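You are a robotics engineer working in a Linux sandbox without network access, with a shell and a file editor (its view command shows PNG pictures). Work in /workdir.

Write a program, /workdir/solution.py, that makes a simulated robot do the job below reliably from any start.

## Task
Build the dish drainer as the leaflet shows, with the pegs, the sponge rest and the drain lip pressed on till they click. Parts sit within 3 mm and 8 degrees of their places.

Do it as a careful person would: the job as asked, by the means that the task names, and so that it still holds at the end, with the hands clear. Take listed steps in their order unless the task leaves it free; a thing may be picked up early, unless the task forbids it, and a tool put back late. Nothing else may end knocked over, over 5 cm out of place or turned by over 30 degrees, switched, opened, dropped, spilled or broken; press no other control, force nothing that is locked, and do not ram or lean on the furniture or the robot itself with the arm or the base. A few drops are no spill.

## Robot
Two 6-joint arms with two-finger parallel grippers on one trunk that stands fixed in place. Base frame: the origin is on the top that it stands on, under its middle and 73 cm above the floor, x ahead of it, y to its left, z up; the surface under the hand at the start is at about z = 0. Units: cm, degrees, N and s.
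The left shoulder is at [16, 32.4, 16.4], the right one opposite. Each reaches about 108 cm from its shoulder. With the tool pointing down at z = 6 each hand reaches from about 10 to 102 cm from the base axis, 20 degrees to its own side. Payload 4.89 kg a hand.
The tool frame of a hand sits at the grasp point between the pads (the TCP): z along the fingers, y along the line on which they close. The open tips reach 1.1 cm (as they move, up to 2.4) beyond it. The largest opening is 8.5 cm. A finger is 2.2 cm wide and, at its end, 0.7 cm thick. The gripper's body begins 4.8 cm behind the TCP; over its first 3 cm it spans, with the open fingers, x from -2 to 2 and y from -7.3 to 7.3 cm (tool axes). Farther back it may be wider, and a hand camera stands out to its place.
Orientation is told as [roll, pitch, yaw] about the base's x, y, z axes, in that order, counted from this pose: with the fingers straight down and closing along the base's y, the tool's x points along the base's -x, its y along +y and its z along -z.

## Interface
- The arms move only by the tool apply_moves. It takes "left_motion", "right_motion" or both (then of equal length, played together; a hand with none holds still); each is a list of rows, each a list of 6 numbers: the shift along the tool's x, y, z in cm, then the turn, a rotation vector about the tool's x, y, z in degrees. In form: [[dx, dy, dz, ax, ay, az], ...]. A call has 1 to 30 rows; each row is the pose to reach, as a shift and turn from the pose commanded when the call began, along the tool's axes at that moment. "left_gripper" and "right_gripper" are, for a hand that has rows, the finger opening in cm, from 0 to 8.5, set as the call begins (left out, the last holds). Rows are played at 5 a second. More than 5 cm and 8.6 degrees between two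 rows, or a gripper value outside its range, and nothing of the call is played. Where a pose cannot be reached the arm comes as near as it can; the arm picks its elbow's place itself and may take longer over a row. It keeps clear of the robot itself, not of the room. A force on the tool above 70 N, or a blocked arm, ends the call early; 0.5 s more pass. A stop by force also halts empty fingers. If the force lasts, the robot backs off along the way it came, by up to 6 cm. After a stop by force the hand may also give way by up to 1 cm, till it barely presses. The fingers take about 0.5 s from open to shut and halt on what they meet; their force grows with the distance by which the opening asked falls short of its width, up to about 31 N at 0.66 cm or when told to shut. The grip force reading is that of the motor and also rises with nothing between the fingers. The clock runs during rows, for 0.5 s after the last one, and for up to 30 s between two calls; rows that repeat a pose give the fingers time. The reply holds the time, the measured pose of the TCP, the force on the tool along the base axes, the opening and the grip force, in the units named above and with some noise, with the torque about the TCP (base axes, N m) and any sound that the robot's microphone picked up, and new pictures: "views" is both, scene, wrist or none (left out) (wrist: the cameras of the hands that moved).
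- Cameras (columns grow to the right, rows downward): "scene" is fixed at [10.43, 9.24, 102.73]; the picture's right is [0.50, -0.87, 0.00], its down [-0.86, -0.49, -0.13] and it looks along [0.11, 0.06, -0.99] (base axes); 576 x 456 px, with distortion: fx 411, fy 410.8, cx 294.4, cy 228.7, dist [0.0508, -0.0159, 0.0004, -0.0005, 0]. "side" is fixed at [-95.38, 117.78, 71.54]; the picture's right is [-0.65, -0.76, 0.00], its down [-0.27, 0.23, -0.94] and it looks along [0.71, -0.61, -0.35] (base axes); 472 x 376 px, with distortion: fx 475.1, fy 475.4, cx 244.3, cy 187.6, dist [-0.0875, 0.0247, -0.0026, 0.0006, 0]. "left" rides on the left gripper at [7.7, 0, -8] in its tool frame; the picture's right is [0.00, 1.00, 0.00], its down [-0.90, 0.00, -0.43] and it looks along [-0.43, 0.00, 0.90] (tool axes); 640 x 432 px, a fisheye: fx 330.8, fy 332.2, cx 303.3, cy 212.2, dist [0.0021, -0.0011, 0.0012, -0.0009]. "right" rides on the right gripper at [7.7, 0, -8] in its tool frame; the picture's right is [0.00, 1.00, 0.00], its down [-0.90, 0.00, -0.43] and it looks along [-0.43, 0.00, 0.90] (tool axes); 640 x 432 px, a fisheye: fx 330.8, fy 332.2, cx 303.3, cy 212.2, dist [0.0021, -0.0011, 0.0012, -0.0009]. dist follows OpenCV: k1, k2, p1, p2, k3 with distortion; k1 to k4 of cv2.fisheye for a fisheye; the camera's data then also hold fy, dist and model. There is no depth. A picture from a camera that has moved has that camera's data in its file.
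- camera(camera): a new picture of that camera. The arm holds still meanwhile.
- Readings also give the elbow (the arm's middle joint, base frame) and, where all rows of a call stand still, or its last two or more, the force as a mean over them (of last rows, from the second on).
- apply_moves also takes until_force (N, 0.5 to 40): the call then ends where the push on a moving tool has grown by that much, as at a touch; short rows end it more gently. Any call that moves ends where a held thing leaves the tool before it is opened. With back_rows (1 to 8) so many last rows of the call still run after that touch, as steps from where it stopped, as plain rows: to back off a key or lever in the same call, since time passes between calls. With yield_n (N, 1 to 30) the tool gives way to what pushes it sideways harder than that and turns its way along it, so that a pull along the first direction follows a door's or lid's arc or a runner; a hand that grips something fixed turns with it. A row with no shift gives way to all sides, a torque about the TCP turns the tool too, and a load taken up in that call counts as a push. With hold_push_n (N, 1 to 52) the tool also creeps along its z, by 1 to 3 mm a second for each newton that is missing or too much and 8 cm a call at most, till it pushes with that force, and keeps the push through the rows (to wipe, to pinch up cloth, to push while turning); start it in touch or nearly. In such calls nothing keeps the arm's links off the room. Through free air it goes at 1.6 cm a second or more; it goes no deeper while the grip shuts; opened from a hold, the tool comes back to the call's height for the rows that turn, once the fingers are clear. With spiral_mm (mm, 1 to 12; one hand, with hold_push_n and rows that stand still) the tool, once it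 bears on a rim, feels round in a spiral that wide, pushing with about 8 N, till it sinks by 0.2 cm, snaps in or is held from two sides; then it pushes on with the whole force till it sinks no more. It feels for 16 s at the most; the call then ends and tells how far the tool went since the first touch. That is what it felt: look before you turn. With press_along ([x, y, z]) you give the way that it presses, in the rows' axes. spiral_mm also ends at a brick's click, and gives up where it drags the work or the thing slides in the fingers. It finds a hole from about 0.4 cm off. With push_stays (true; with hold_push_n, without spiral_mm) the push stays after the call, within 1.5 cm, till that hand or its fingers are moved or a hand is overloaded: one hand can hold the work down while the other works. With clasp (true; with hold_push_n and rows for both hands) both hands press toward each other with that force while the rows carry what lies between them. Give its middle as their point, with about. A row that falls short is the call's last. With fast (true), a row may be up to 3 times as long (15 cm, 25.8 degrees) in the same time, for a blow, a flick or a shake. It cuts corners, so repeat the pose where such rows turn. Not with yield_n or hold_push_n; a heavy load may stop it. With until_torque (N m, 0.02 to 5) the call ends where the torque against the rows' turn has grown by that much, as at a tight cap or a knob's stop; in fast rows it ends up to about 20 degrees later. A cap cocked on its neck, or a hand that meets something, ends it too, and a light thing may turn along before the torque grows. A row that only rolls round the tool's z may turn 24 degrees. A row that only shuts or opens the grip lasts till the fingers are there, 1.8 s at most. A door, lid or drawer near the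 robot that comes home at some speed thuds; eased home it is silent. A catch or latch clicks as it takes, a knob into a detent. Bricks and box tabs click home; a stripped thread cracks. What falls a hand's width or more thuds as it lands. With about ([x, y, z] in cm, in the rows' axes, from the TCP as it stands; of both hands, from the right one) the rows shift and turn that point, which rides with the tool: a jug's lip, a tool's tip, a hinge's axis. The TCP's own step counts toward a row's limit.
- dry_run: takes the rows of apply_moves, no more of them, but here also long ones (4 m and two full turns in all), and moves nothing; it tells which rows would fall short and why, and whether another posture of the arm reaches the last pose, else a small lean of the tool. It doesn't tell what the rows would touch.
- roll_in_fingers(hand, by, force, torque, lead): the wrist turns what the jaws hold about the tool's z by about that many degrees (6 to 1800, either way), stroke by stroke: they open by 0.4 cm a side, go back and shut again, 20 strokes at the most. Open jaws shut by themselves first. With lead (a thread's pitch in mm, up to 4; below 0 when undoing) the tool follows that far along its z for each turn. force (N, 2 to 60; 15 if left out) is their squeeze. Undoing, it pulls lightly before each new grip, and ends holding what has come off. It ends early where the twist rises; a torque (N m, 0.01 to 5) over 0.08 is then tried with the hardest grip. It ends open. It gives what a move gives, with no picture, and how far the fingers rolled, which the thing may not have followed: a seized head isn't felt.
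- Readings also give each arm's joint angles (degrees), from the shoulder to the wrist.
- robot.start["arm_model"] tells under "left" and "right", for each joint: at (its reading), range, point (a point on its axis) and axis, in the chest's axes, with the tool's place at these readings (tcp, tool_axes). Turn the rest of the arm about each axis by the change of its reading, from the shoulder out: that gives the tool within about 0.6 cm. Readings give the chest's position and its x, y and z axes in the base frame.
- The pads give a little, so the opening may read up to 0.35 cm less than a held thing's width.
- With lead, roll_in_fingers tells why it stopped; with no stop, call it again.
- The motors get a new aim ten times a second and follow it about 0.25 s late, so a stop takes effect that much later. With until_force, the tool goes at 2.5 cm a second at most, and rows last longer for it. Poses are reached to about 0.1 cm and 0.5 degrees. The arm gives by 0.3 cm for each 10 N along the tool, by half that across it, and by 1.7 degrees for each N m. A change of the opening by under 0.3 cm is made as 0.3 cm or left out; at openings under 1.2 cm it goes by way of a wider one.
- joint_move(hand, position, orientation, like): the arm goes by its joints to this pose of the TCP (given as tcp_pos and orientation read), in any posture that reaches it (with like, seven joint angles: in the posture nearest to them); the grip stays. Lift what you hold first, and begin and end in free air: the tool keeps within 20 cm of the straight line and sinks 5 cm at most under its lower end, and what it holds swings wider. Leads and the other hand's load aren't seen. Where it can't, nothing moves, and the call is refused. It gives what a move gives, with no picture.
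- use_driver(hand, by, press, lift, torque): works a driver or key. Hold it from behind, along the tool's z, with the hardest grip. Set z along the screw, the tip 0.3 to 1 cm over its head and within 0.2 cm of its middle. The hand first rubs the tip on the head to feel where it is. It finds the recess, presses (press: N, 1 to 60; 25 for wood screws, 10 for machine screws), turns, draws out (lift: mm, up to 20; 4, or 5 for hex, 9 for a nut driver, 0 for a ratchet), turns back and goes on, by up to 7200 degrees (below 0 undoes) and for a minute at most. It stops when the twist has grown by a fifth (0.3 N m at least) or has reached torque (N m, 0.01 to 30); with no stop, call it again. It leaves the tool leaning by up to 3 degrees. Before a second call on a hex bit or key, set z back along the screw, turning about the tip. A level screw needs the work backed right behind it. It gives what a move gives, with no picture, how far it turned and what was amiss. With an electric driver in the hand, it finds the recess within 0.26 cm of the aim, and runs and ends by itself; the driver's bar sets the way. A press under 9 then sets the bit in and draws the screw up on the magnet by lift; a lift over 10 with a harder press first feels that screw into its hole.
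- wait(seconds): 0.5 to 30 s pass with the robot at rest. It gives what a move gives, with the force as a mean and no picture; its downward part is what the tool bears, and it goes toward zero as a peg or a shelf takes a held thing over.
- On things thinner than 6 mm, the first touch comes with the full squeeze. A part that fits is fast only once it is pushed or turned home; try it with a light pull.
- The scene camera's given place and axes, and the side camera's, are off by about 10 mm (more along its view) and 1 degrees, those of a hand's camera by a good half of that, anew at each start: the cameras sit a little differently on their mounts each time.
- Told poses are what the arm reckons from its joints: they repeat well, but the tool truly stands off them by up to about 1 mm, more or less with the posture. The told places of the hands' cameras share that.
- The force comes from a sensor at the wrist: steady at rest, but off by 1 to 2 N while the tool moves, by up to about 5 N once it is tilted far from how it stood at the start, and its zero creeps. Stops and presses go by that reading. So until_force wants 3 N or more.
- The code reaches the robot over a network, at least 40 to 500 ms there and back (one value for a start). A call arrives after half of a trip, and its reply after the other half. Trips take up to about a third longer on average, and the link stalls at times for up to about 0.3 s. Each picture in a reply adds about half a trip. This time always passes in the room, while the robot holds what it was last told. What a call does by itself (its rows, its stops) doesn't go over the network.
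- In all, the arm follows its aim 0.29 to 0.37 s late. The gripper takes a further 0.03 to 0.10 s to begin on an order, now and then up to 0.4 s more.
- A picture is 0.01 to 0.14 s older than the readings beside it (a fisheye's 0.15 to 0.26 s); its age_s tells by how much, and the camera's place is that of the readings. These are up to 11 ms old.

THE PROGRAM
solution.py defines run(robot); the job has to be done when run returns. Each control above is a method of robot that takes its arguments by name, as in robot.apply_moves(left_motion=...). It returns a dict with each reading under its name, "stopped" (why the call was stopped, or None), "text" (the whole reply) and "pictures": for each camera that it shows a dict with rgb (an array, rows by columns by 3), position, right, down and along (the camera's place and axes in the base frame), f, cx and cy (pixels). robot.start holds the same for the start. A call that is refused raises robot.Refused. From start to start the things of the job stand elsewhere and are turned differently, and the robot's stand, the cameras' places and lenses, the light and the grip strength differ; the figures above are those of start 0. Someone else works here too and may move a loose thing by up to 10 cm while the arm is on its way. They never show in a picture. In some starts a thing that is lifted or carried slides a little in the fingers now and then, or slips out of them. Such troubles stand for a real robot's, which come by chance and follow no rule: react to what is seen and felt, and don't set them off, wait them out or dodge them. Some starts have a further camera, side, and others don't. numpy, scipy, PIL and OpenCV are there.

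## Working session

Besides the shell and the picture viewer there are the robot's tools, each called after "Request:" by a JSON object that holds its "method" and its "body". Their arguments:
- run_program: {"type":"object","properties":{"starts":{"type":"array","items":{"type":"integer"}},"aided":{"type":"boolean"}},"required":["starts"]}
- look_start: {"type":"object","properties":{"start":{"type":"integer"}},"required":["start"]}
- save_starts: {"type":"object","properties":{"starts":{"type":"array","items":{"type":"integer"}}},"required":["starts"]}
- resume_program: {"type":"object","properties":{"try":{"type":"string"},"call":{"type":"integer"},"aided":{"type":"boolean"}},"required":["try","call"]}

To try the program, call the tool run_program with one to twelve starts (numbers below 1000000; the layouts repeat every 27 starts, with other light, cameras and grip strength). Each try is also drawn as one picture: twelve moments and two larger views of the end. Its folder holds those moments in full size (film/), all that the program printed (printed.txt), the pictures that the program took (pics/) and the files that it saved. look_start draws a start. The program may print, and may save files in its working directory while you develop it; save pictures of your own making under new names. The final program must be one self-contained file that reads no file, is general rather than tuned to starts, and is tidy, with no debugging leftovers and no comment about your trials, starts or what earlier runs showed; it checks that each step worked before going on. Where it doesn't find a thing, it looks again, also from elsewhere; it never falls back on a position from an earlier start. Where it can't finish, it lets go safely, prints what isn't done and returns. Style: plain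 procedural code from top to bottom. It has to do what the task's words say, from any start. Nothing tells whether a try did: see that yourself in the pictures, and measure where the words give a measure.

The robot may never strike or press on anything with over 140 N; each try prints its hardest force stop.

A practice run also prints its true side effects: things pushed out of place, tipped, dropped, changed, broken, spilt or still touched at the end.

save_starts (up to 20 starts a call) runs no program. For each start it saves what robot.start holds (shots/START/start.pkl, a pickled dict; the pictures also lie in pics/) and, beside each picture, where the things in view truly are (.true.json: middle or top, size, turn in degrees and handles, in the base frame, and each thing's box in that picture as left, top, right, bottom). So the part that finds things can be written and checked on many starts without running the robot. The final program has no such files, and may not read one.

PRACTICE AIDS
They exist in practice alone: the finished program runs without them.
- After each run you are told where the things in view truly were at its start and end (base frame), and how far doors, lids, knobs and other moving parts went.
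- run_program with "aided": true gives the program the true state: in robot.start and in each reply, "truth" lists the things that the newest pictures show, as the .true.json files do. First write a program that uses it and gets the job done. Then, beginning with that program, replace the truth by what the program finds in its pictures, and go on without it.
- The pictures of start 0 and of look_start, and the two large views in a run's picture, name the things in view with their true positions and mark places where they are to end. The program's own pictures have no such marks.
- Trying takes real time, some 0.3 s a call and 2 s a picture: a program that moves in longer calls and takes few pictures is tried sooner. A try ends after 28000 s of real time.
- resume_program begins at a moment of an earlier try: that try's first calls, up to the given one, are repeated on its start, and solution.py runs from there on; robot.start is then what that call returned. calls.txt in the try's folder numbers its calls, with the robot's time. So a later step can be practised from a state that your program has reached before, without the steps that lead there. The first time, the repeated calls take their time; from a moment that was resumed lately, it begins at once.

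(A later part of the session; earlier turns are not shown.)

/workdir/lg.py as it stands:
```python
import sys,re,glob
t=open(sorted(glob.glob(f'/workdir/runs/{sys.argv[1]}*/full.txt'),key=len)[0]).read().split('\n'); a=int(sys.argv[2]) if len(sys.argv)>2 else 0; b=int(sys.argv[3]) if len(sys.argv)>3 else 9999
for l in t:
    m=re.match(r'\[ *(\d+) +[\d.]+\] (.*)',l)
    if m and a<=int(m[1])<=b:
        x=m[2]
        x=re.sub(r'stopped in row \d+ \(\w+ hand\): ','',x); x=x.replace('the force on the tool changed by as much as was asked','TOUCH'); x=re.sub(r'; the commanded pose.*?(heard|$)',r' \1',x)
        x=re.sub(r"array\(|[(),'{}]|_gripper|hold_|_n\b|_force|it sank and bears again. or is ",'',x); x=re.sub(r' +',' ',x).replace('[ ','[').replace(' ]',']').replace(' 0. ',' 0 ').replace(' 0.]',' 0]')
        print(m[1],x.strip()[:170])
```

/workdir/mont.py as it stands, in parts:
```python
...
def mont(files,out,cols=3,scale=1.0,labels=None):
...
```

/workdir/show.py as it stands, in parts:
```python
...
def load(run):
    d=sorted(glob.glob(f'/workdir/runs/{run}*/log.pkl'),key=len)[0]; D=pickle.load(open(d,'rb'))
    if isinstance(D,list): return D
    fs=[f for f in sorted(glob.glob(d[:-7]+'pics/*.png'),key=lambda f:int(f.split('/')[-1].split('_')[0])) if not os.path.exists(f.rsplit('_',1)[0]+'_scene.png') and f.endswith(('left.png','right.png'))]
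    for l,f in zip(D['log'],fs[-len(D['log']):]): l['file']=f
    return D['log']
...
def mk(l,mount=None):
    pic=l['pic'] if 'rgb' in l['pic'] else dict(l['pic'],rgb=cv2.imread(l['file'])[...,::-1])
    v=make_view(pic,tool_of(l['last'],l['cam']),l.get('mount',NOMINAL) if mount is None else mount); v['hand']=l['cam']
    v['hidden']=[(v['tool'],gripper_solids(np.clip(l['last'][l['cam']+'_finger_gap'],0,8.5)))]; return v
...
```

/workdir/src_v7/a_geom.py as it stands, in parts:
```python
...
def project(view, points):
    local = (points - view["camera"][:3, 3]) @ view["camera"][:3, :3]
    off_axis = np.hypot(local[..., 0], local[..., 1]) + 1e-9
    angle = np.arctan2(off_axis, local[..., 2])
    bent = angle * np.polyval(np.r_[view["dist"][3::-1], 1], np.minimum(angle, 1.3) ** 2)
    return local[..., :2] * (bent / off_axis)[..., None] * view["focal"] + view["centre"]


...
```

```bash
cd /workdir && cat src/c_fit.py
```

```text
# ---------------------------------------------------------------- fitting shapes to pictures

ON_TABLE = (1, 1, 0, 0, 0, 10)


def best_of(found):
    """Of (merit, pose) pairs the one with the most merit."""
    return max(found, key=lambda item: item[0], default=(0, None))


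def support(views, model, pose):
    """The share of the model's visible edge points that lie on an edge of the picture, and their number."""
    hits = []
    for view in views:
        matches = match_edges(view, model, pose, 2.5)
        hits.append((np.abs(misfit(view, matches, pose)) < 0.9) * np.minimum(1, 2 * matches[3]))
    hits = np.concatenate(hits)
    return hits.sum() / (len(hits) + 10), len(hits)


def refine(views, model, start, slack=ON_TABLE, reaches=(4, 2.5, 2), pivot=None):
    """Fit the pose; slack is how far it may be off, in cm and degrees in the pivot's frame (else upright, at the model)."""
    pivot = frame(start[:3, 3]) if pivot is None else pivot
    within = inverse(pivot) @ start

    def posed(x):
        return pivot @ frame(x[:3] * slack[:3], x[3:] * slack[3:]) @ within

    def residuals(x):
        pose = posed(x)
        errors = np.concatenate([misfit(v, m, pose) * m[3] for v, m in zip(views, matches)]) * 4 / reach
        return np.r_[np.sign(errors) * np.sqrt(np.log1p(errors ** 2) * 20 / (len(errors) + 10)), x]

    x = np.zeros(6)
    for reach in reaches:
        matches = [match_edges(view, model, posed(x), reach) for view in views]
        x = least_squares(residuals, x, max_nfev=20).x
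    return posed(x)


def edge_field(view, blur):
    """Direction and clearness of the edges at each pixel, as the cosine and sine of twice their angle."""
    image, cache = view["image"], view["cache"]
    if 0 not in cache:
        light = cv2.GaussianBlur(image.mean(2), (0, 0), 2)[..., None] + 25
        gx, gy = (cv2.Sobel(image, -1, *axis, scale=0.125) / light for axis in ((1, 0), (0, 1)))
        xx, yy, xy = (gx * gx).sum(2), (gy * gy).sum(2), (gx * gy).sum(2)
        cache[0] = np.dstack([xx - yy, 2 * xy]) / (xx + yy + 0.045 ** 2)[..., None]
    if blur not in cache:
        cache[blur] = cv2.GaussianBlur(cache[0], (0, 0), blur)
    return cache[blur]


def doubled(normals):
    """Unit normals in the form that edge_field uses."""
    x, y = np.moveaxis(normals, -1, 0)
    return np.stack([x * x - y * y, 2 * x * y], -1)


def blur_for(view, point, size):
    """About how many pixels something of this size covers there."""
    return np.clip(round(size * view["focal"][0] / np.linalg.norm(view["camera"][:3, 3] - point)), 1, 8)


def search(view, model, guess, radius, turns, step, keep=4):
    """Slide and turn the model about the guess; the best places, fitted, as (support, pose)."""
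    span = np.arange(-radius, radius + step / 2, step)
    shifts = np.stack(np.meshgrid(span, span), -1).reshape(-1, 2).astype(np.float32)
    blur = min(blur_for(view, guess[:3, 3], step / 2), 4)
    field, found = edge_field(view, blur), []
    for turn in turns:
        pose = frame(guess[:3, 3], Z * turn) @ frame(-guess[:3, 3]) @ guess
        points, pixels, normals, _ = outline(view, model, pose)
        if len(points) < 20:
            continue
        every = slice(None, None, 1 + len(points) // 220)
        points, pixels = moved(pose, points[every]), pixels[every]
        rates = np.array([project(view, points + axis) - project(view, points - axis) for axis in (X, Y)], np.float32) / 2
        values = sample(field, pixels.astype(np.float32) + np.tensordot(shifts, rates, 1))
        scores = values.reshape(len(shifts), -1) @ doubled(normals[every]).ravel() / (len(points) + 30)
        found.append((scores.max(), frame((*shifts[scores.argmax()], 0)) @ pose))
    chosen, apart = [], np.repeat([2.5 * step, 20 * step], 3)
    for _, pose in sorted(found, key=lambda item: -item[0]):
        if len(chosen) < keep and all(np.abs(as_row(inverse(other) @ pose) / apart).max() > 1 for other in chosen):
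            chosen.append(pose)
    fitted = [refine([view], model, pose, reaches=(2 + 1.5 * blur, 3, 2)) for pose in chosen]
    return sorted(((support([view], model, pose)[0], pose) for pose in fitted), key=lambda item: -item[0])


def likeness(view, model, near, poses, fineness):
    """How well each of many poses, all close to the near one, lies along the picture's edges, to within so many cm."""
    points, _, _, index = outline(view, model, near)
    if len(points) < 5:
        return np.zeros(len(poses))
    every = slice(None, None, 1 + len(points) // 70)
    pixels, ahead = (project(view, carried_along(poses, points[every] + step * model["edges"][index[every], 3:6])) for step in (0, 0.05))
    values = sample(edge_field(view, blur_for(view, moved(near, model["middle"]), fineness)), pixels)
    return -(values * doubled(unit(ahead - pixels))).sum((1, 2)) / (pixels.shape[1] + 10)


def settle(views, model, pose, slack=(0.4, 0.4, 0.4, 6, 6, 6), pivot=None):
    """Shake a pose by its slack about the pivot (else its middle), then less and less, and keep what fits all views best."""
    def centre():
        return pose @ frame(model["middle"]) if pivot is None else pivot

    for share in (1, 0.7, 0.5, 0.35, 0.2, 0.12):
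        shakes, rows = np.tile(np.eye(4), (800, 1, 1)), RANDOM.normal(0, share, (799, 6)) * slack
        shakes[1:, :3, :3], shakes[1:, :3, 3] = Rotation.from_rotvec(rows[:, 3:], degrees=True).as_matrix(), rows[:, :3]
        poses = centre() @ shakes @ inverse(centre()) @ pose
        pose = poses[sum(likeness(view, model, pose, poses, 0.7 * slack[0] * share) for view in views).argmax()]
    return refine(views, model, pose, np.multiply(slack, 0.6), (3, 2.5, 2), centre())


def calibrate(views, mount, base):
    """Fit a hand camera's mount and the base's pose together to several views of the base."""
    def residuals(x):
        for view in views:
            view["camera"] = view["tool"] @ mount @ frame(x[:3], x[3:6])
        pose = base @ level(x[6], x[7], 0, x[8])
        return np.concatenate([misfit(v, m, pose) * m[3] for v, m in zip(views, matches)] + [0.3 * x[:6]])

    x = np.zeros(9)
    poses = [view["base"] for view in views]
    for reach in (3, 3, 2, 2):
        matches = [match_edges(view, SHAPES["base"], pose, reach) for view, pose in zip(views, poses)]
        x = least_squares(residuals, x, loss="soft_l1" if reach > 2 else "cauchy", f_scale=0.5).x
        residuals(x)
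        poses = [base @ level(x[6], x[7], 0, x[8])] * len(views)
    return mount @ frame(x[:3], x[3:6]), poses[0]


# ---------------------------------------------------------------- colours

def tints(view):
    """Red and blue against green at each pixel, on a log scale, counted from those of the table top around it."""
    if "tints" not in view["cache"]:
        logs = np.log(cv2.GaussianBlur(view["image"], (0, 0), 0.8) + 6)
        tint = logs[..., [0, 2]] - logs[..., [1]]
        wood = (tint[..., 0] > 0.03) & (tint[..., 1] < -0.15) & (logs[..., 1] > 3.5)
        tint -= np.median(tint[wood], axis=0) if wood.sum() > 500 else (0.2, -0.33)
        wood &= (tint[..., 0] < 0.14) & (tint[..., 1] - tint[..., 0] < 0.12)
        nearby = cv2.GaussianBlur(np.dstack([tint * wood[..., None], wood]), (0, 0), 20)
        view["cache"]["tints"] = tint - nearby[..., :2] / (nearby[..., 2:] + 0.03)
    return view["cache"]["tints"]


def coloured(view, colour):
    red, blue = np.moveaxis(tints(view), -1, 0)
    lit = view["image"].max(2) > 40
    return lit & {"orange": (red > 0.16) & (blue < 0.1),
                  "teal": (red < -0.33) & (red + blue < 0.02) & (red + 0.6 * blue < -0.2),
                  "pale": (red > -0.36) & (red < 0) & (blue - red > 0.16)}[colour]


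def colour_shares(view, colour, patches):
    """How much of that colour lies inside the outlines of these point sets, and how much just around them."""
    inside = np.zeros(view["image"].shape[:2], np.uint8)
    for points in patches:
        pixels = project(view, points)
        if in_picture(view, pixels).mean() > 0.2:
            cv2.fillConvexPoly(inside, cv2.convexHull(pixels.round().astype(np.int32)), 1)
    width = 2 * int(2 + np.sqrt(inside.sum() / len(patches)) / 8) + 1
    around = (cv2.dilate(inside, np.ones((width, width))) > inside)
    mask, lit = coloured(view, colour), view["image"].max(2) > 40
    return mask[inside > 0].sum() / (lit[inside > 0].sum() + 20), mask[around].sum() / (lit[around].sum() + 1)


def seeds(view, colour, height, size):
    """Places at this height where a patch of about this size has that colour, clearest first."""
    step = min(size / 4, 1.0)
    grid = np.stack(np.meshgrid(np.arange(-8, 72, step), np.arange(-90, 90, step), [height], indexing="ij"), -1)[:, :, 0]
    mask = sample(coloured(view, colour).astype(np.float32), project(view, grid)) * unhidden(view, grid)
    share = cv2.GaussianBlur(mask, (0, 0), size / step / 3) - cv2.GaussianBlur(mask, (0, 0), size / step * 0.8)
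    found = []
    while share.max() > 0.1 and len(found) < 30:
        found.append(grid[np.unravel_index(share.argmax(), share.shape)])
        share[np.linalg.norm(grid - found[-1], axis=-1) < size] = 0
    return found
```

```bash
cd /workdir && cat > t41.py <<'EOF'
"""t41.py RUN calls  -> crop around a 3D point"""
from show import *
L=load(sys.argv[1]); calls=eval(sys.argv[2]); pt=np.array(eval(sys.argv[3]),float); half=float(sys.argv[4]) if len(sys.argv)>4 else 9
ims=[];tags=[]
for l in L:
    if l['call'] in calls:
        v=mk(l); c=project(v,pt); r=int(half*v['focal'][0]/np.linalg.norm(v['camera'][:3,3]-pt)); im=cv2.copyMakeBorder(v['image'][...,::-1].astype(np.uint8),400,400,400,400,cv2.BORDER_CONSTANT)
        x,y=np.clip(c,-200,800).astype(int)+400; ims.append(cv2.resize((255*(im[y-r:y+r,x-r:x+r]/255.)**.75).astype(np.uint8),(300,300),interpolation=cv2.INTER_CUBIC)); tags.append(str(l['call']))
mont(ims,sys.argv[5] if len(sys.argv)>5 else 'v/a.png',4,1,tags)
EOF
python t41.py 029_start17 "range(400,426)" "(23.5,17.4,1.8)" 9 v/a.png; python t41.py 029_start16 "range(485,532)" "(7.7,5.7,.7)" 10 v/b.png; python lg.py 029_start16 1381 1510 | grep hunt | tail -5 | cut -c1-150
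```

```text
1476 hunt peg 3 [59.46 35.93 0] 0.00 [55.96 32.22 0.71 91.49 92.47] mid [61.86 32.01 0.45] true []
1483 hunt peg 3 [21.46 -21.07 0] 0.19 [21.84 -5.93 5.47 -33.47 48.02] mid [24.57 -9.36 9.42] true []
1492 hunt peg 3 [21.46 16.93 0] 0.37 [18.06 4.4 5.55 -109.75 81.82] mid [23.9 4.36 6.39] true [[24.8 5.4 6.5] 0]
1498 hunt peg 3 [23.76 4.37 0] 0.45 [9.67 11.37 0.84 -16.01 89.32] mid [8.21 5.65 0.91] true [[7.7 5.7 0.7] 89]
1505 hunt peg 3 [8.25 5.79 0] 0.67 [8.67 11.53 0.45 -12.97 87.19] mid [7.72 5.72 0.73] true [[7.7 5.7 0.7] 89]
```

View /workdir/v/a.png

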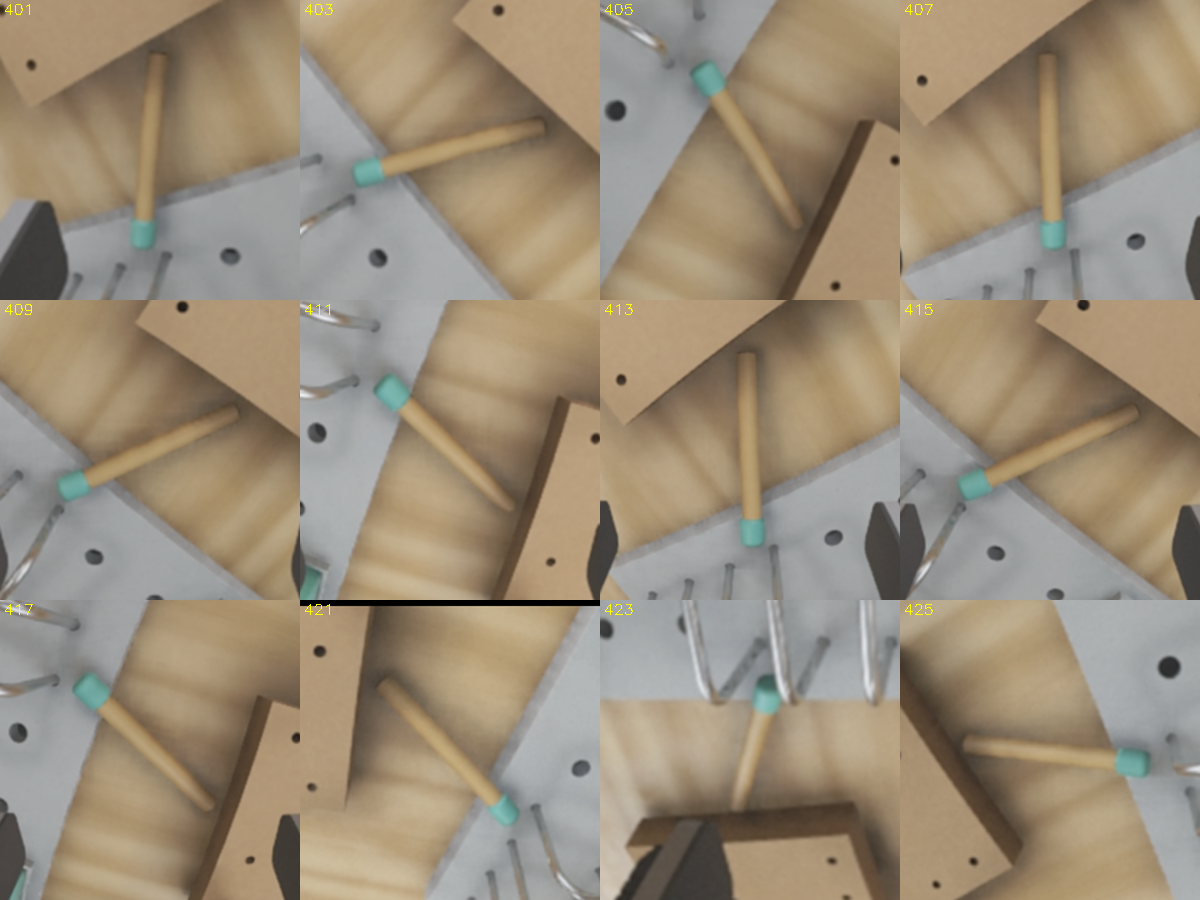

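```bash
cd /workdir && for r in 019_start3 023_start16 025_start11 025_start23 025_start4 025_start8 029_start16 029_start17 029_start3; do echo == $r; python lg.py $r | grep -v "locate\|sitting\|>>\|ribs" | grep -B2 "slipped" | cut -c1-130; done; python lg.py 029_start16 119 215 | grep -v "locate base" | cut -c1-120 | head -50
```

```text
== 019_start3
90 r right: 0.0 p [8.01 -15.8 8.35] F [0.14 -0.47 1.69] gap 5.59 |
92 r p [21.63 -21.87 16.7] F [-0.3 0.4 -0.1] gap 0.0 | the held thing left the tool
92 TROUBLE holder in follow the holder slipped out of the fingers
== 023_start16
372 l left: 0.0 p [26.86 43.79 10.16] F [0.7 -0.56 0.08] gap 0.55 |
374 l p [30.84 14.5 23.13] F [2.5 0.2 0.0] gap 0.0 | the held thing left the tool heard thud
374 TROUBLE hoop 1 in follow the hoop 1 slipped out of the fingers
== 025_start11
130 l left: 0.0 p [23.16 32.11 10.17] F [-0.01 0.29 1.13] gap 0.56 |
131 l p [23.12 32.11 15.16] F [-0.1 0.65 0.22] gap 0.0 | the held thing left the tool
131 TROUBLE hoop 1 in follow the hoop 1 slipped out of the fingers
--
201 l until: 6 p [20.02 21.81 10.15] F [0.32 0.68 0.59] gap 2.08 |
203 l left: 0.0 p [20.02 21.82 10.15] F [0.28 0.71 0.84] gap 0.56 |
205 TROUBLE hoop 4 in follow the hoop 4 slipped out of the fingers
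== 025_start23
162 l left: 0.0 p [33.48 29.52 10.12] F [-0.51 0.21 0.7] gap 0.56 |
163 l p [33.51 29.52 15.11] F [-0.81 -0.19 0.41] gap 0.0 | the held thing left the tool
163 TROUBLE hoop 3 in follow the hoop 3 slipped out of the fingers
== 025_start4
116 r right: 0.0 p [31.88 -36.12 11.24] F [-0.16 -0.04 -0.13] gap 0.41 |
117 r p [31.85 -36.13 16.23] F [-0.3 0.1 -0.4] gap 0.0 | the held thing left the tool
117 TROUBLE divider in follow the divider slipped out of the fingers
--
167 l left: 0.0 p [26.81 35.55 10.13] F [-0.62 0.05 0.45] gap 0.55 |
168 l p [26.77 35.52 15.16] F [-0.7 -0.3 0.0] gap 0.0 | the held thing left the tool
168 TROUBLE hoop 1 in follow the hoop 1 slipped out of the fingers
== 025_start8
376 r right: 0.0 p [38.55 -12.19 8.28] F [0.17 -0.09 0.26] gap 5.59 |
377 r p [38.54 -12.21 13.31] F [-0.36 -0.15 -0.28] gap 0.07 | the held thing left the tool
377 TROUBLE holder in follow the holder slipped out of the fingers
== 029_start16
62 r right: 0.0 p [39.63 -42.07 2.52] F [-0.32 0.16 0.65] gap 5.39 |
64 r p [40.13 -37.43 13.55] F [-0.3 -0.5 0.3] gap 0.0 | the held thing left the tool heard thud
64 TROUBLE lip in follow the lip slipped out of the fingers
--
404 l left: 0.0 p [27.64 33.02 10.12] F [0.91 -0.08 0.18] gap 0.55 |
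405 l p [27.58 32.98 15.12] F [0.94 -0.9 0.59] gap 0.0 | the held thing left the tool
405 TROUBLE hoop 4 in follow the hoop 4 slipped out of the fingers
== 029_start17
182 l left: 0.0 p [15.36 13.01 4.5] F [0.79 0.03 1.19] gap 0.59 |
185 l p [29.91 15.12 38.55] F [0.45 1.76 -1.62] gap 0.0 | the held thing left the tool heard thud
185 TROUBLE hoop 2 in follow the hoop 2 slipped out of the fingers
== 029_start3
192 l left: 0.0 p [45.98 11.59 2.62] F [0.55 1.16 1.02] gap 0.55 |
195 l p [46.29 -10.82 27.34] F [-1.4 -0.9 2.2] gap 0.0 | the held thing left the tool heard thud thud
195 TROUBLE hoop 2 in follow the hoop 2 slipped out of the fingers
119 locate holder False [36.54 -14.26 0 28.48 0] moved [-0. -0. -0.] sup 0.00 135
119 locate holder False [36.54 -14.26 0 28.48 0] moved [-0. -0. -0.] sup 0.04 137
119 TROUBLE holder in inspect_holder the holders ribs cannot be seen
119 >> recover cpu 244
122 find holder 0.70 [28.76 -10.81 0 28.02 0]
122 ===== holder cpu 245
126 locate holder True [28.73 -10.76 0 27.68 0] moved [0. 0.06 -0.35] sup 0.70 135
126 ribs 52
126 ribs -2
126 locate holder True [28.74 -10.81 0 27.58 0] moved [-0.02 -0.05 -0.09] sup 0.69 136
126 ribs 44
126 ribs -2
129 pick holder left lean 0 w 5.6 cost 3.4
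131 locate holder True [28.86 -10.86 0 27.51 0] moved [0.08 -0.09 -0.07] sup 0.73 177
133 l until: 6 p [28.87 -10.93 8.33] F [0.97 -0.89 -0.88] gap 7.13 |
134 locate holder True [28.87 -10.87 0 27.95 0] moved [0.01 -0.02 0.43] sup 0.69 177
135 l left: 0.0 p [28.87 -10.94 8.37] F [0.9 -0.97 0.09] gap 5.61 |
138 held [0.01 0.03 0.03 0.71 -1.12 -0.02] tip [-0.16 -0.07 0.03] sup 0.32 171
138 TRUE-prior tool axes [0.05 -0.1 1.34] tilt 2 prior tilt 0.4 SLID
141 l until: 3.5 p [33.64 -2.21 12.17] F [3.6 -2.4 -3.4] gap 5.61 | TOUCH
143 l until: 3 p [33.59 -2.34 12.35] F [2.9 0.5 -0.2] gap 5.61 | TOUCH
144 l until: 3 p [33.93 -2.39 12.27] F [-1.8 0.1 -0.6] gap 5.61 | TOUCH
145 l until: 6 p [33.68 -2.14 11.9] F [-1.6 1.7 0.9] gap 5.61 | TOUCH
147 held [0.03 0.03 -0.01 0.46 -0.77 -0.07] tip [-0.09 -0.04 -0.01] sup 0.31 171
147 TRUE-prior tool axes [0.04 -0.02 1.25] tilt 3 prior tilt 4.0 SLID
150 l until: 3.5 p [33.61 -2.22 11.96] F [2.6 -2.4 -2.7] gap 5.61 | TOUCH
152 l until: 3 p [33.49 -2.39 12.08] F [2.1 0.0 -0.4] gap 5.61 | TOUCH
153 l until: 3 p [33.78 -2.36 12.04] F [0.2 -0.1 -0.8] gap 5.61 | TOUCH
154 l until: 6 p [33.51 -2.17 11.82] F [-0.8 1.6 1.8] gap 5.61 | TOUCH
156 held [-0.02 -0.01 0.09 -1.07 0.75 -0.07] tip [0.09 0.14 0.1] sup 0.28 171
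156 TRUE-prior tool axes [-0.1 -0.13 1.3] tilt 2 prior tilt 3.7 SLID
159 l until: 3.5 p [33.71 -2.22 12.63] F [1.2 0.6 1.0] gap 5.63 | TOUCH
161 l until: 3 p [33.56 -3.02 12.74] F [0.74 0.11 -0.85] gap 5.63 |
162 l until: 3 p [34.4 -3.03 12.77] F [0.86 0.24 -1.13] gap 5.63 |
163 l until: 6 p [34.35 -2.97 12.58] F [1.1 -0.3 -1.3] gap 5.63 | TOUCH
165 held [-0.02 -0.02 0.23 0.47 -0.53 -0.13] tip [-0.1 -0.09 0.23] sup 0.31 177
165 TRUE-prior tool axes [-0.13 -0.23 1.13] tilt 1 prior tilt 4.4 SLID
168 l until: 3.5 p [33.33 -2.02 12.41] F [3.2 -0.7 -0.5] gap 5.63 | TOUCH
170 l until: 3 p [33.28 -2.14 12.49] F [3.6 0.8 -0.8] gap 5.61 | TOUCH
171 l until: 3 p [33.59 -2.13 12.57] F [0.1 0.4 -0.8] gap 5.61 | TOUCH
172 l until: 6 p [33.39 -1.99 12.43] F [-0.7 0.4 1.1] gap 5.61 | TOUCH
174 held [0.04 0.01 0.14 0.11 -1.48 0.08] tip [-0.19 -0. 0.13] sup 0.32 171
174 TRUE-prior tool axes [-0.13 -0.14 0.9] tilt 1 prior tilt 4.4 SLID
177 l until: 3.5 p [34.09 -2.15 12.73] F [0.4 0.3 0.6] gap 5.61 | TOUCH
179 l until: 3 p [34.03 -2.83 12.81] F [1.11 0.31 -0.45] gap 5.61 |
180 l until: 3 p [34.81 -2.95 12.8] F [0.54 -0.13 -0.91] gap 5.61 |
181 l until: 6 p [34.72 -2.83 12.64] F [1.2 0.0 1.0] gap 5.61 | TOUCH
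183 held [0.02 0.01 0.03 0.1 -0.27 0.07] tip [-0.02 -0. 0.03] sup 0.35 171
183 TRUE-prior tool axes [-0.07 -0.13 0.8] tilt 2 prior tilt 4.2 SLID
186 l until: 3.5 p [32.93 -1.99 12.56] F [1.4 0.4 0.7] gap 5.61 | TOUCH
```

```bash
cd /workdir && python lg.py 029_start19 200 240 | grep -v "locate base" | cut -c1-120 | tail -22; echo; python lg.py 029_start19 355 452 | grep -v "locate base" | cut -c1-140 | head -60
```

```text
201 l until: 3.5 p [17.91 1.73 11.8] F [0.1 -0.1 0.7] gap 0.56 | TOUCH
203 l until: 3.5 p [17.99 1.78 11.76] F [0.1 -0.3 1.1] gap 0.56 | TOUCH
205 l until: 3.5 p [17.88 1.94 11.8] F [0.2 -0.5 0.5] gap 0.56 | TOUCH
207 l until: 3.5 p [18.1 1.93 11.77] F [0.0 -0.2 0.5] gap 0.56 | TOUCH
209 l until: 3.5 p [17.64 1.87 11.77] F [0.3 -0.2 0.5] gap 0.56 | TOUCH
211 l until: 3.5 p [18.2 1.72 11.76] F [0.1 0.0 0.9] gap 0.56 | TOUCH
213 held [0. -0.01 0 -3.05 0.01 -0.42] tip [0. 0.5 0.01] sup 0.50 43
213 TRUE-prior tool axes [-0.47 0.14 -0.03] tilt 3 prior tilt 0.4 SLID
216 l until: 3.5 p [18.74 1.67 11.77] F [-0.4 -0.3 0.5] gap 0.56 | TOUCH
218 l until: 3.5 p [17.96 1.87 11.78] F [0.1 0.0 0.8] gap 0.56 | TOUCH
220 l until: 3.5 p [17.67 1.83 11.8] F [0.1 -0.3 0.0] gap 0.56 | TOUCH
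222 l until: 3.5 p [18.12 1.69 11.76] F [0.1 -0.2 0.5] gap 0.56 | TOUCH
224 l until: 3.5 p [17.84 1.95 11.73] F [0.2 -0.2 0.6] gap 0.56 | TOUCH
226 l until: 3.5 p [18.17 1.97 11.8] F [0.2 -0.1 0.7] gap 0.56 | TOUCH
228 l until: 3.5 p [17.53 1.95 10.37] F [-0.5 -0.3 0.9] gap 0.56 | TOUCH
230 l push: 10 p [17.51 1.9 10.34] F [-1.89 0.33 8.93] gap 0.56 |
232 sitting hoop 2 0.70 [0.03 0 -0. 0 -3.12 -0.02]
234 l left: 0.0 p [17.48 2.08 9.96] F [-0.12 -0.27 0.46] gap 0.56 |
236 sitting hoop 2 0.45 [-0.02 0.01 0 -0.01 3.95 -0.17]
238 l left: 0.0 p [17.37 1.95 10.27] F [-0.04 -0.18 0.67] gap 0.56 |
240 sitting hoop 2 0.73 [-0.01 -0. -0. 0 -0.3 0.03]

359 hunt peg 3 [38.85 29.89 0] 0.81 [33.59 32.96 3.9 60.72 90.09] mid [38.7 30.02 3.89] true [[39.0 29.8 3.8] 90 [36.7 28.3 6.3] 0]
359 ===== peg 3 cpu 228
359 >> take_lying STEP cpu 228
361 pick peg 3 right lean -15 w 1.2 cost 5.2
363 locate peg 3 True [33.74 32.81 3.9 60.83 90.09] moved [-0.01 -0.06 -0.] sup 0.75 67
365 r until: 6 p [35.15 32.05 5.75] F [-1.02 -0.17 0.25] gap 2.72 |
366 locate peg 3 True [33.66 32.88 3.9 60.72 90.09] moved [0. 0.02 0] sup 0.74 67
367 r right: 0.0 p [35.16 32.06 5.79] F [-0.95 0.07 0.86] gap 1.16 |
368 >> hand_over cpu 229
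374 study [-0.19 -0.02 0.21 -0.86 0.13 0.2] true-mid [[-0.07 -0.07 -0.02] 48] tilt 47.2
377 study [-0.18 -0.01 0.2 -0.94 0.28 0.02] true-mid [[-0.04 -0.08 -0.01] 48] tilt 47.3
379 l left: 0.0 p [34.92 16.06 36.92] F [-1.62 -0.21 0.05] gap 1.56 |
383 study [-0.86 0 -0.71 1.05 -0.43 -0.21] true-mid [[-0.95 -0.86 0.16] 47] tilt 46.7
386 held [-0.01 -0.02 0.03 -0.88 -0.3 0] tip [-0.07 0.16 0.03] sup 0.41 63
386 TRUE-prior tool axes [1. 0.05 0.8] tilt 1 prior tilt 0.3 SLID
389 l until: 4 p [14.78 7.04 14.51] F [0.2 -0.3 0.7] gap 1.56 | TOUCH
390 l push: 14 spiral_mm: 3 p [14.76 6.89 14.23] F [0.26 0.21 7.65] gap 1.52 |
392 held [0. -0.03 0.21 -0.52 -0.2 0] tip [-0.04 0.08 0.21] sup 0.44 63
392 TRUE-prior tool axes [1.13 0.09 0.51] tilt 2 prior tilt 0.1 SLID
395 l until: 4 p [14.84 7.08 14.23] F [0.2 -0.1 0.5] gap 1.52 | TOUCH
396 l push: 14 spiral_mm: 3 p [15.14 7.08 14.05] F [0.35 0.31 7.67] gap 1.52 |
398 held [-0. 0.01 -0.11 0.66 0.3 -0.] tip [0.06 -0.13 -0.1] sup 0.44 63
398 TRUE-prior tool axes [1.23 0.02 0.19] tilt 3 prior tilt 0.1 SLID
401 l until: 4 p [15.0 7.01 14.05] F [0.6 0.0 0.5] gap 1.52 | TOUCH
402 l push: 14 spiral_mm: 3 p [15.02 6.77 13.86] F [0.23 -0.09 7.66] gap 1.52 |
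404 held [-0.01 -0. -0.1 -0.4 0.23 0] tip [0.04 0.08 -0.09] sup 0.49 63
404 TRUE-prior tool axes [1.29 0.08 0.03] tilt 4 prior tilt 0.2 SLID
407 l until: 4 p [14.58 7.39 13.85] F [0.4 -0.1 0.8] gap 1.52 | TOUCH
408 l push: 14 spiral_mm: 3 p [14.56 7.14 13.68] F [0.7 0.08 7.69] gap 1.52 |
410 held [-0. 0 -0. -0.08 -0.04 -0.] tip [-0.01 0.02 -0.] sup 0.43 63
410 TRUE-prior tool axes [1.32 0.1 -0.] tilt 6 prior tilt 0.3 SLID
413 l until: 4 p [15.36 6.67 13.65] F [0.4 -0.6 0.3] gap 1.52 | TOUCH
414 l push: 14 spiral_mm: 3 p [15.65 6.63 13.46] F [0.8 -0.06 7.7] gap 1.52 |
416 held [0. 0 -0.07 0.73 0.47 -0.] tip [0.1 -0.15 -0.06] sup 0.36 63
416 TRUE-prior tool axes [1.52 -0. -0.22] tilt 8 prior tilt 0.4 SLID
419 l until: 4 p [14.39 7.52 13.45] F [0.6 -0.4 0.3] gap 1.52 | TOUCH
420 l push: 14 spiral_mm: 3 p [14.36 7.63 13.27] F [0.49 -0.76 7.66] gap 1.52 |
422 held [-0.01 0.02 -0.11 0.06 0.32 -0.] tip [0.06 0.01 -0.1] sup 0.41 63
422 TRUE-prior tool axes [1.45 0.07 -0.32] tilt 7 prior tilt 0.3 SLID
425 l until: 4 p [15.52 6.45 13.28] F [0.3 -0.4 0.5] gap 1.52 | TOUCH
426 l push: 14 spiral_mm: 3 p [15.78 6.54 13.08] F [0.4 -0.86 7.64] gap 1.52 |
428 held [0. 0.04 0.24 0.56 0.13 -0.] tip [0.03 -0.07 0.24] sup 0.47 58
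428 TRUE-prior tool axes [1.53 0.03 -0.43] tilt 8 prior tilt 0.1 SLID
431 l until: 4 p [14.08 7.75 13.08] F [0.6 -0.3 0.5] gap 1.52 | TOUCH
432 l push: 14 spiral_mm: 3 p [14.06 7.88 12.9] F [0.37 -0.95 7.6] gap 1.52 |
434 l push: 14 p [14.13 7.8 12.88] F [0.11 -1.24 13.5] gap 1.52 |
436 >> push_home STEP cpu 234
437 l left: 0.0 p [13.99 7.96 18.33] F [0.42 0.11 -0.6] gap 0.0 |
439 l until: 4 p [15.44 6.46 14.35] F [0.41 -0.2 -0.09] gap 0.0 |
440 l push: 28 p [15.45 6.44 9.57] F [0.45 -0.42 -0.01] gap 0.0 |
442 sitting peg 3 0.00 [0.01 0.04 0.01 1.1 -0.09 0]
449 sitting peg 3 0.00 [0.02 0.01 -0. -0.33 0.03 -0.]
449 sitting peg 3 0.00 [-0. 0.02 -0.02 0.2 -0.2 -0.]
449 sitting peg 3 0.00 [-0.01 0.02 -0.01 0.23 0.03 -0.]
449 TROUBLE peg 3 in check_seat the peg 3 is not in its seat
449 >> recover cpu 236
450 >> find_fallen cpu 236
```

View /workdir/runs/029_start19/film.png

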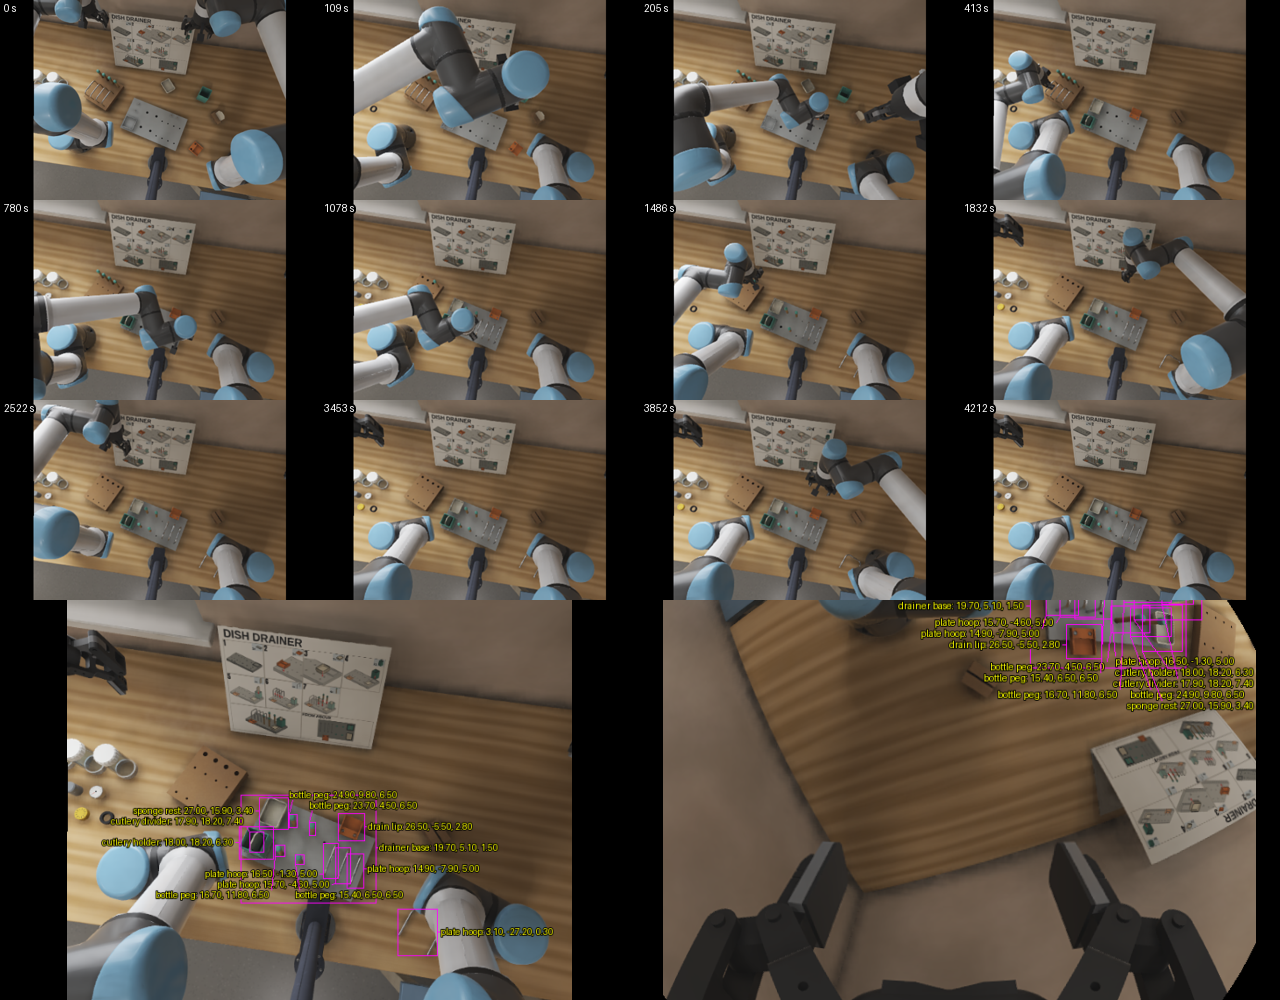

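```bash
cd /workdir && python lg.py 029_start19 455 495 | grep -v "locate base" | cut -c1-150 | head -30; echo; python lg.py 029_start13 345 440 | grep "study\|TRUE\|held\|TROUBLE\|>>" | cut -c1-150 | head -24; python show.py 029_start19 "[376,377,382,383]" 2 full; sed -n 1,58p tail.py | cut -c1-260
```

```text
456 sitting peg 3 0.00 [0. -0.02 -0. 0.13 0.47 -0.]
456 sitting peg 3 0.00 [0.01 0 -0.02 -0.68 -0.16 -0.]
456 sitting peg 3 0.00 [0.02 0.01 0 -0.01 0.78 -0.]
462 hunt peg 3 [15.41 6.5 0] 0.71 [10.62 6.83 2.38 -136.7 87.14] mid [14.87 2.75 2.68] true [[14.8 2.8 2.7] 89]
468 hunt peg 3 [14.77 2.85 0] 0.68 [10.59 6.88 2.43 40.04 87.25] mid [14.83 2.79 2.71] true [[14.8 2.8 2.7] 89]
468 ===== peg 3 cpu 258
468 >> take_lying STEP cpu 258
471 pick peg 3 left lean 0 w 1.2 cost 2.3
473 locate peg 3 True [10.62 6.82 2.43 40.42 87.25] moved [-0.01 -0.02 0.02] sup 0.74 61
475 l until: 6 p [12.11 5.41 4.48] F [0.22 -0.18 0.01] gap 2.68 |
476 locate peg 3 True [10.67 6.82 2.43 40.3 87.25] moved [0.02 0.03 -0.01] sup 0.63 61
477 l left: 0.0 p [12.11 5.41 4.48] F [0.18 -0.16 0.09] gap 1.16 |
478 >> hand_over cpu 259
484 study [0. -0.04 0.54 1.42 -3.04 0.45] true-mid [[-0.43 0.05 0.11] 47] tilt 42.0
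487 study [0.08 -0.02 0.65 2.13 -3.62 0.38] true-mid [[-0.43 0.12 0.2] 47] tilt 41.4
489 r right: 0.0 p [39.65 -9.58 42.35] F [2.69 0.36 0.72] gap 1.52 |
491 l p [25.65 -8.14 42.36] F [1.94 0.67 -2.47] gap 2.72 | heard thud
493 study [-0.27 0.01 0.33 0.32 3.81 0.01] true-mid [[-0.06 0.05 0.23] 45] tilt 45.1

345 >> take_lying STEP cpu 265
354 >> hand_over cpu 266
361 study [-0.14 0.14 -0.69 4.26 5.84 -2.19] true-mid [[0.27 -0.35 0.05] 47] tilt 52.2
364 study [-0.16 0.03 -0.7 1.53 5.81 -1.27] true-mid [[0.26 -0.36 0.04] 47] tilt 52.2
370 study [0.22 0.01 -0.11 0.29 -5.04 -0.56] true-mid [[-0.01 -0.06 0.23] 47] tilt 47.0
374 held [0. 0.04 -0.04 0.12 -0.05 0] tip [-0.01 0.01 -0.04] sup 0.74 64
374 TRUE-prior tool axes [0.12 -0.02 -0.12] tilt 1 prior tilt 0.2
380 held [0. 0 -0. -0.04 -0.05 -0.] tip [-0.01 0.01 -0.] sup 0.74 64
380 TRUE-prior tool axes [0.16 0.01 -0.18] tilt 1 prior tilt 0.0
386 held [0. 0 0. -0.03 0.05 -0.] tip [0.01 0.01 0] sup 0.73 64
386 TRUE-prior tool axes [0.06 -0.05 -0.18] tilt 1 prior tilt 0.1
392 held [-0. 0 0.06 -0.03 -0.08 -0.] tip [-0.02 0.01 0.06] sup 0.72 64
392 TRUE-prior tool axes [0.12 -0.06 -0.12] tilt 1 prior tilt 0.1
398 held [0. -0.01 -0.01 -0.07 0.42 -0.] tip [0.09 0.01 -0.01] sup 0.70 64
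398 TRUE-prior tool axes [0.15 0.01 -0.24] tilt 1 prior tilt 0.1
404 held [-0. 0 -0.05 -0.04 -0.19 -0.] tip [-0.05 0.01 -0.05] sup 0.76 64
404 TRUE-prior tool axes [0.09 -0.08 -0.25] tilt 1 prior tilt 0.3
410 held [0. -0. -0.17 0.28 -0.98 0] tip [-0.21 -0.06 -0.18] sup 0.74 64
410 TRUE-prior tool axes [0.03 -0.06 -0.34] tilt 1 prior tilt 0.1 SLID
416 held [0.01 0 -0.01 -0.09 0.11 -0.] tip [0.03 0.02 -0.01] sup 0.76 64
416 TRUE-prior tool axes [0.19 -0.01 -0.14] tilt 1 prior tilt 0.3
421 TROUBLE peg 3 in insert the peg 3 does not go in
421 >> recover cpu 270
424 >> aim_anew cpu 273


# ================================================================ DEVELOPMENT TAIL
import pickle, time, base64, traceback, copy
np.set_printoptions(precision=2, suppress=True, linewidth=190)
DEV = {"log": [], "calls": 0, "states": [], "stack": [], "job": None}
STATE = None
DEV["lines"] = []
def P(*a): DEV["lines"].append(f"[{DEV['calls']:3d} {DEV['job']['last']['time_s'] if DEV['job'] else 0:6.1f}] " + " ".join(map(str, a)))
class Counting:
    def __init__(s, r): s.r = r; s.start = r.start; s.Refused = r.Refused
    def __getattr__(s, n):
        f = getattr(s.r, n)
        def g(**k):
            DEV["calls"] += 1
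            r = f(**k)
            if "truth" in r and r["truth"]: DEV["truth"] = r["truth"]
            if n == "dry_run": DEV["dry"] = r["text"]
            if n == "apply_moves":
                h = "left" if "left_motion" in k else "right"
                opts = {a: b for a, b in k.items() if not a.endswith("_motion") and a not in ("views", "press_along")}
                if r["stopped"] or r.get("heard") or "reach" in r["text"] or set(opts) - {h + "_gripper"} or opts.get(h + "_gripper") == 0:
                    P("   ", h[0], opts, "p", r[h + "_tcp_pos"], "F", r.get(h + "_mean force", r[h + "_wrist_force"]), "gap", r[h + "_finger_gap"], "|", (r["stopped"] or "")[:170], "heard " + str(r["heard"]) if r.get("heard") else "", "OUT-OF-REACH " + r["text
            return r
        return g
def snap(job): return copy.deepcopy({k: v for k, v in job.items() if k not in ("robot", "last")})
def wrap(name, before=None, after=None):
    if name not in globals(): return
    f = globals()[name]
    def g(*a, **k):
        if before: before(*a, **k)
        DEV["stack"].append(name)
        try: r = f(*a, **k)
        except Trouble as e:
            if not hasattr(e, "told"): e.told = 1; P("TROUBLE", DEV.get("part"), "in", name, e)
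            raise
        finally: DEV["stack"].pop()
        if after: after(r, *a, **k)
        return r
    globals()[name] = g
def flat(p): return None if p is None else np.r_[p[:3, 3], yaw_of(p), tilt_of(p)]
def after_look(v, job, hand):
    pic = job["last"]["pictures"][hand]
    DEV["log"].append(dict(call=DEV["calls"], tag="/".join(DEV["stack"][-2:]) + " " + DEV.get("part", ""), cam=hand, pic={k: x for k, x in pic.items() if k != "rgb"}, mount=job["mounts"][hand], last={k: x for k, x in job["last"].items() if k not in ("pictures"
    v["entry"] = DEV["log"][-1]; v["entry"]["truth"] = job["last"].get("truth")
def before_assemble(job, name, *a):
    DEV["part"] = name; DEV["states"].append((DEV["calls"], name, snap(job))); P("=====", name, "cpu %.0f" % time.process_time())
def before_held(job, view): DEV["held0"] = job["held"]["pose"]
def after_held(r, job, view):
    held, r, name = DEV["held0"], job["held"]["pose"], job["held"]["name"]
    view["entry"].update(held0=held, held=r, name=name)
    P("  held", as_row(r @ inverse(held)), "tip", r[:3, 3] - held[:3, 3], "sup %.2f %d" % support([dict(view, hidden=view["hidden"][:2])], SHAPES[kind_of(name)], view["tool"] @ r))
    if job["last"].get("truth"):
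        k = kind_of(name); b = BULK[k][0]; mid = moved(view["tool"] @ held, (b[0] + b[1]) / 2)
        c = [t for t in job["last"]["truth"] if t["name"].endswith(k)]
        if c:
            t = min(c, key=lambda t: np.linalg.norm(t["centre"] - mid)); d = view["tool"][:3, :3].T @ (t["centre"] - mid)
            P("  TRUE-prior (tool axes)", d, "tilt", t["tilt"], "prior tilt %.1f" % tilt_of(view["tool"] @ held), "SLID" if np.abs(d).max() > 0.3 or t["tilt"] > 3 else "")
```

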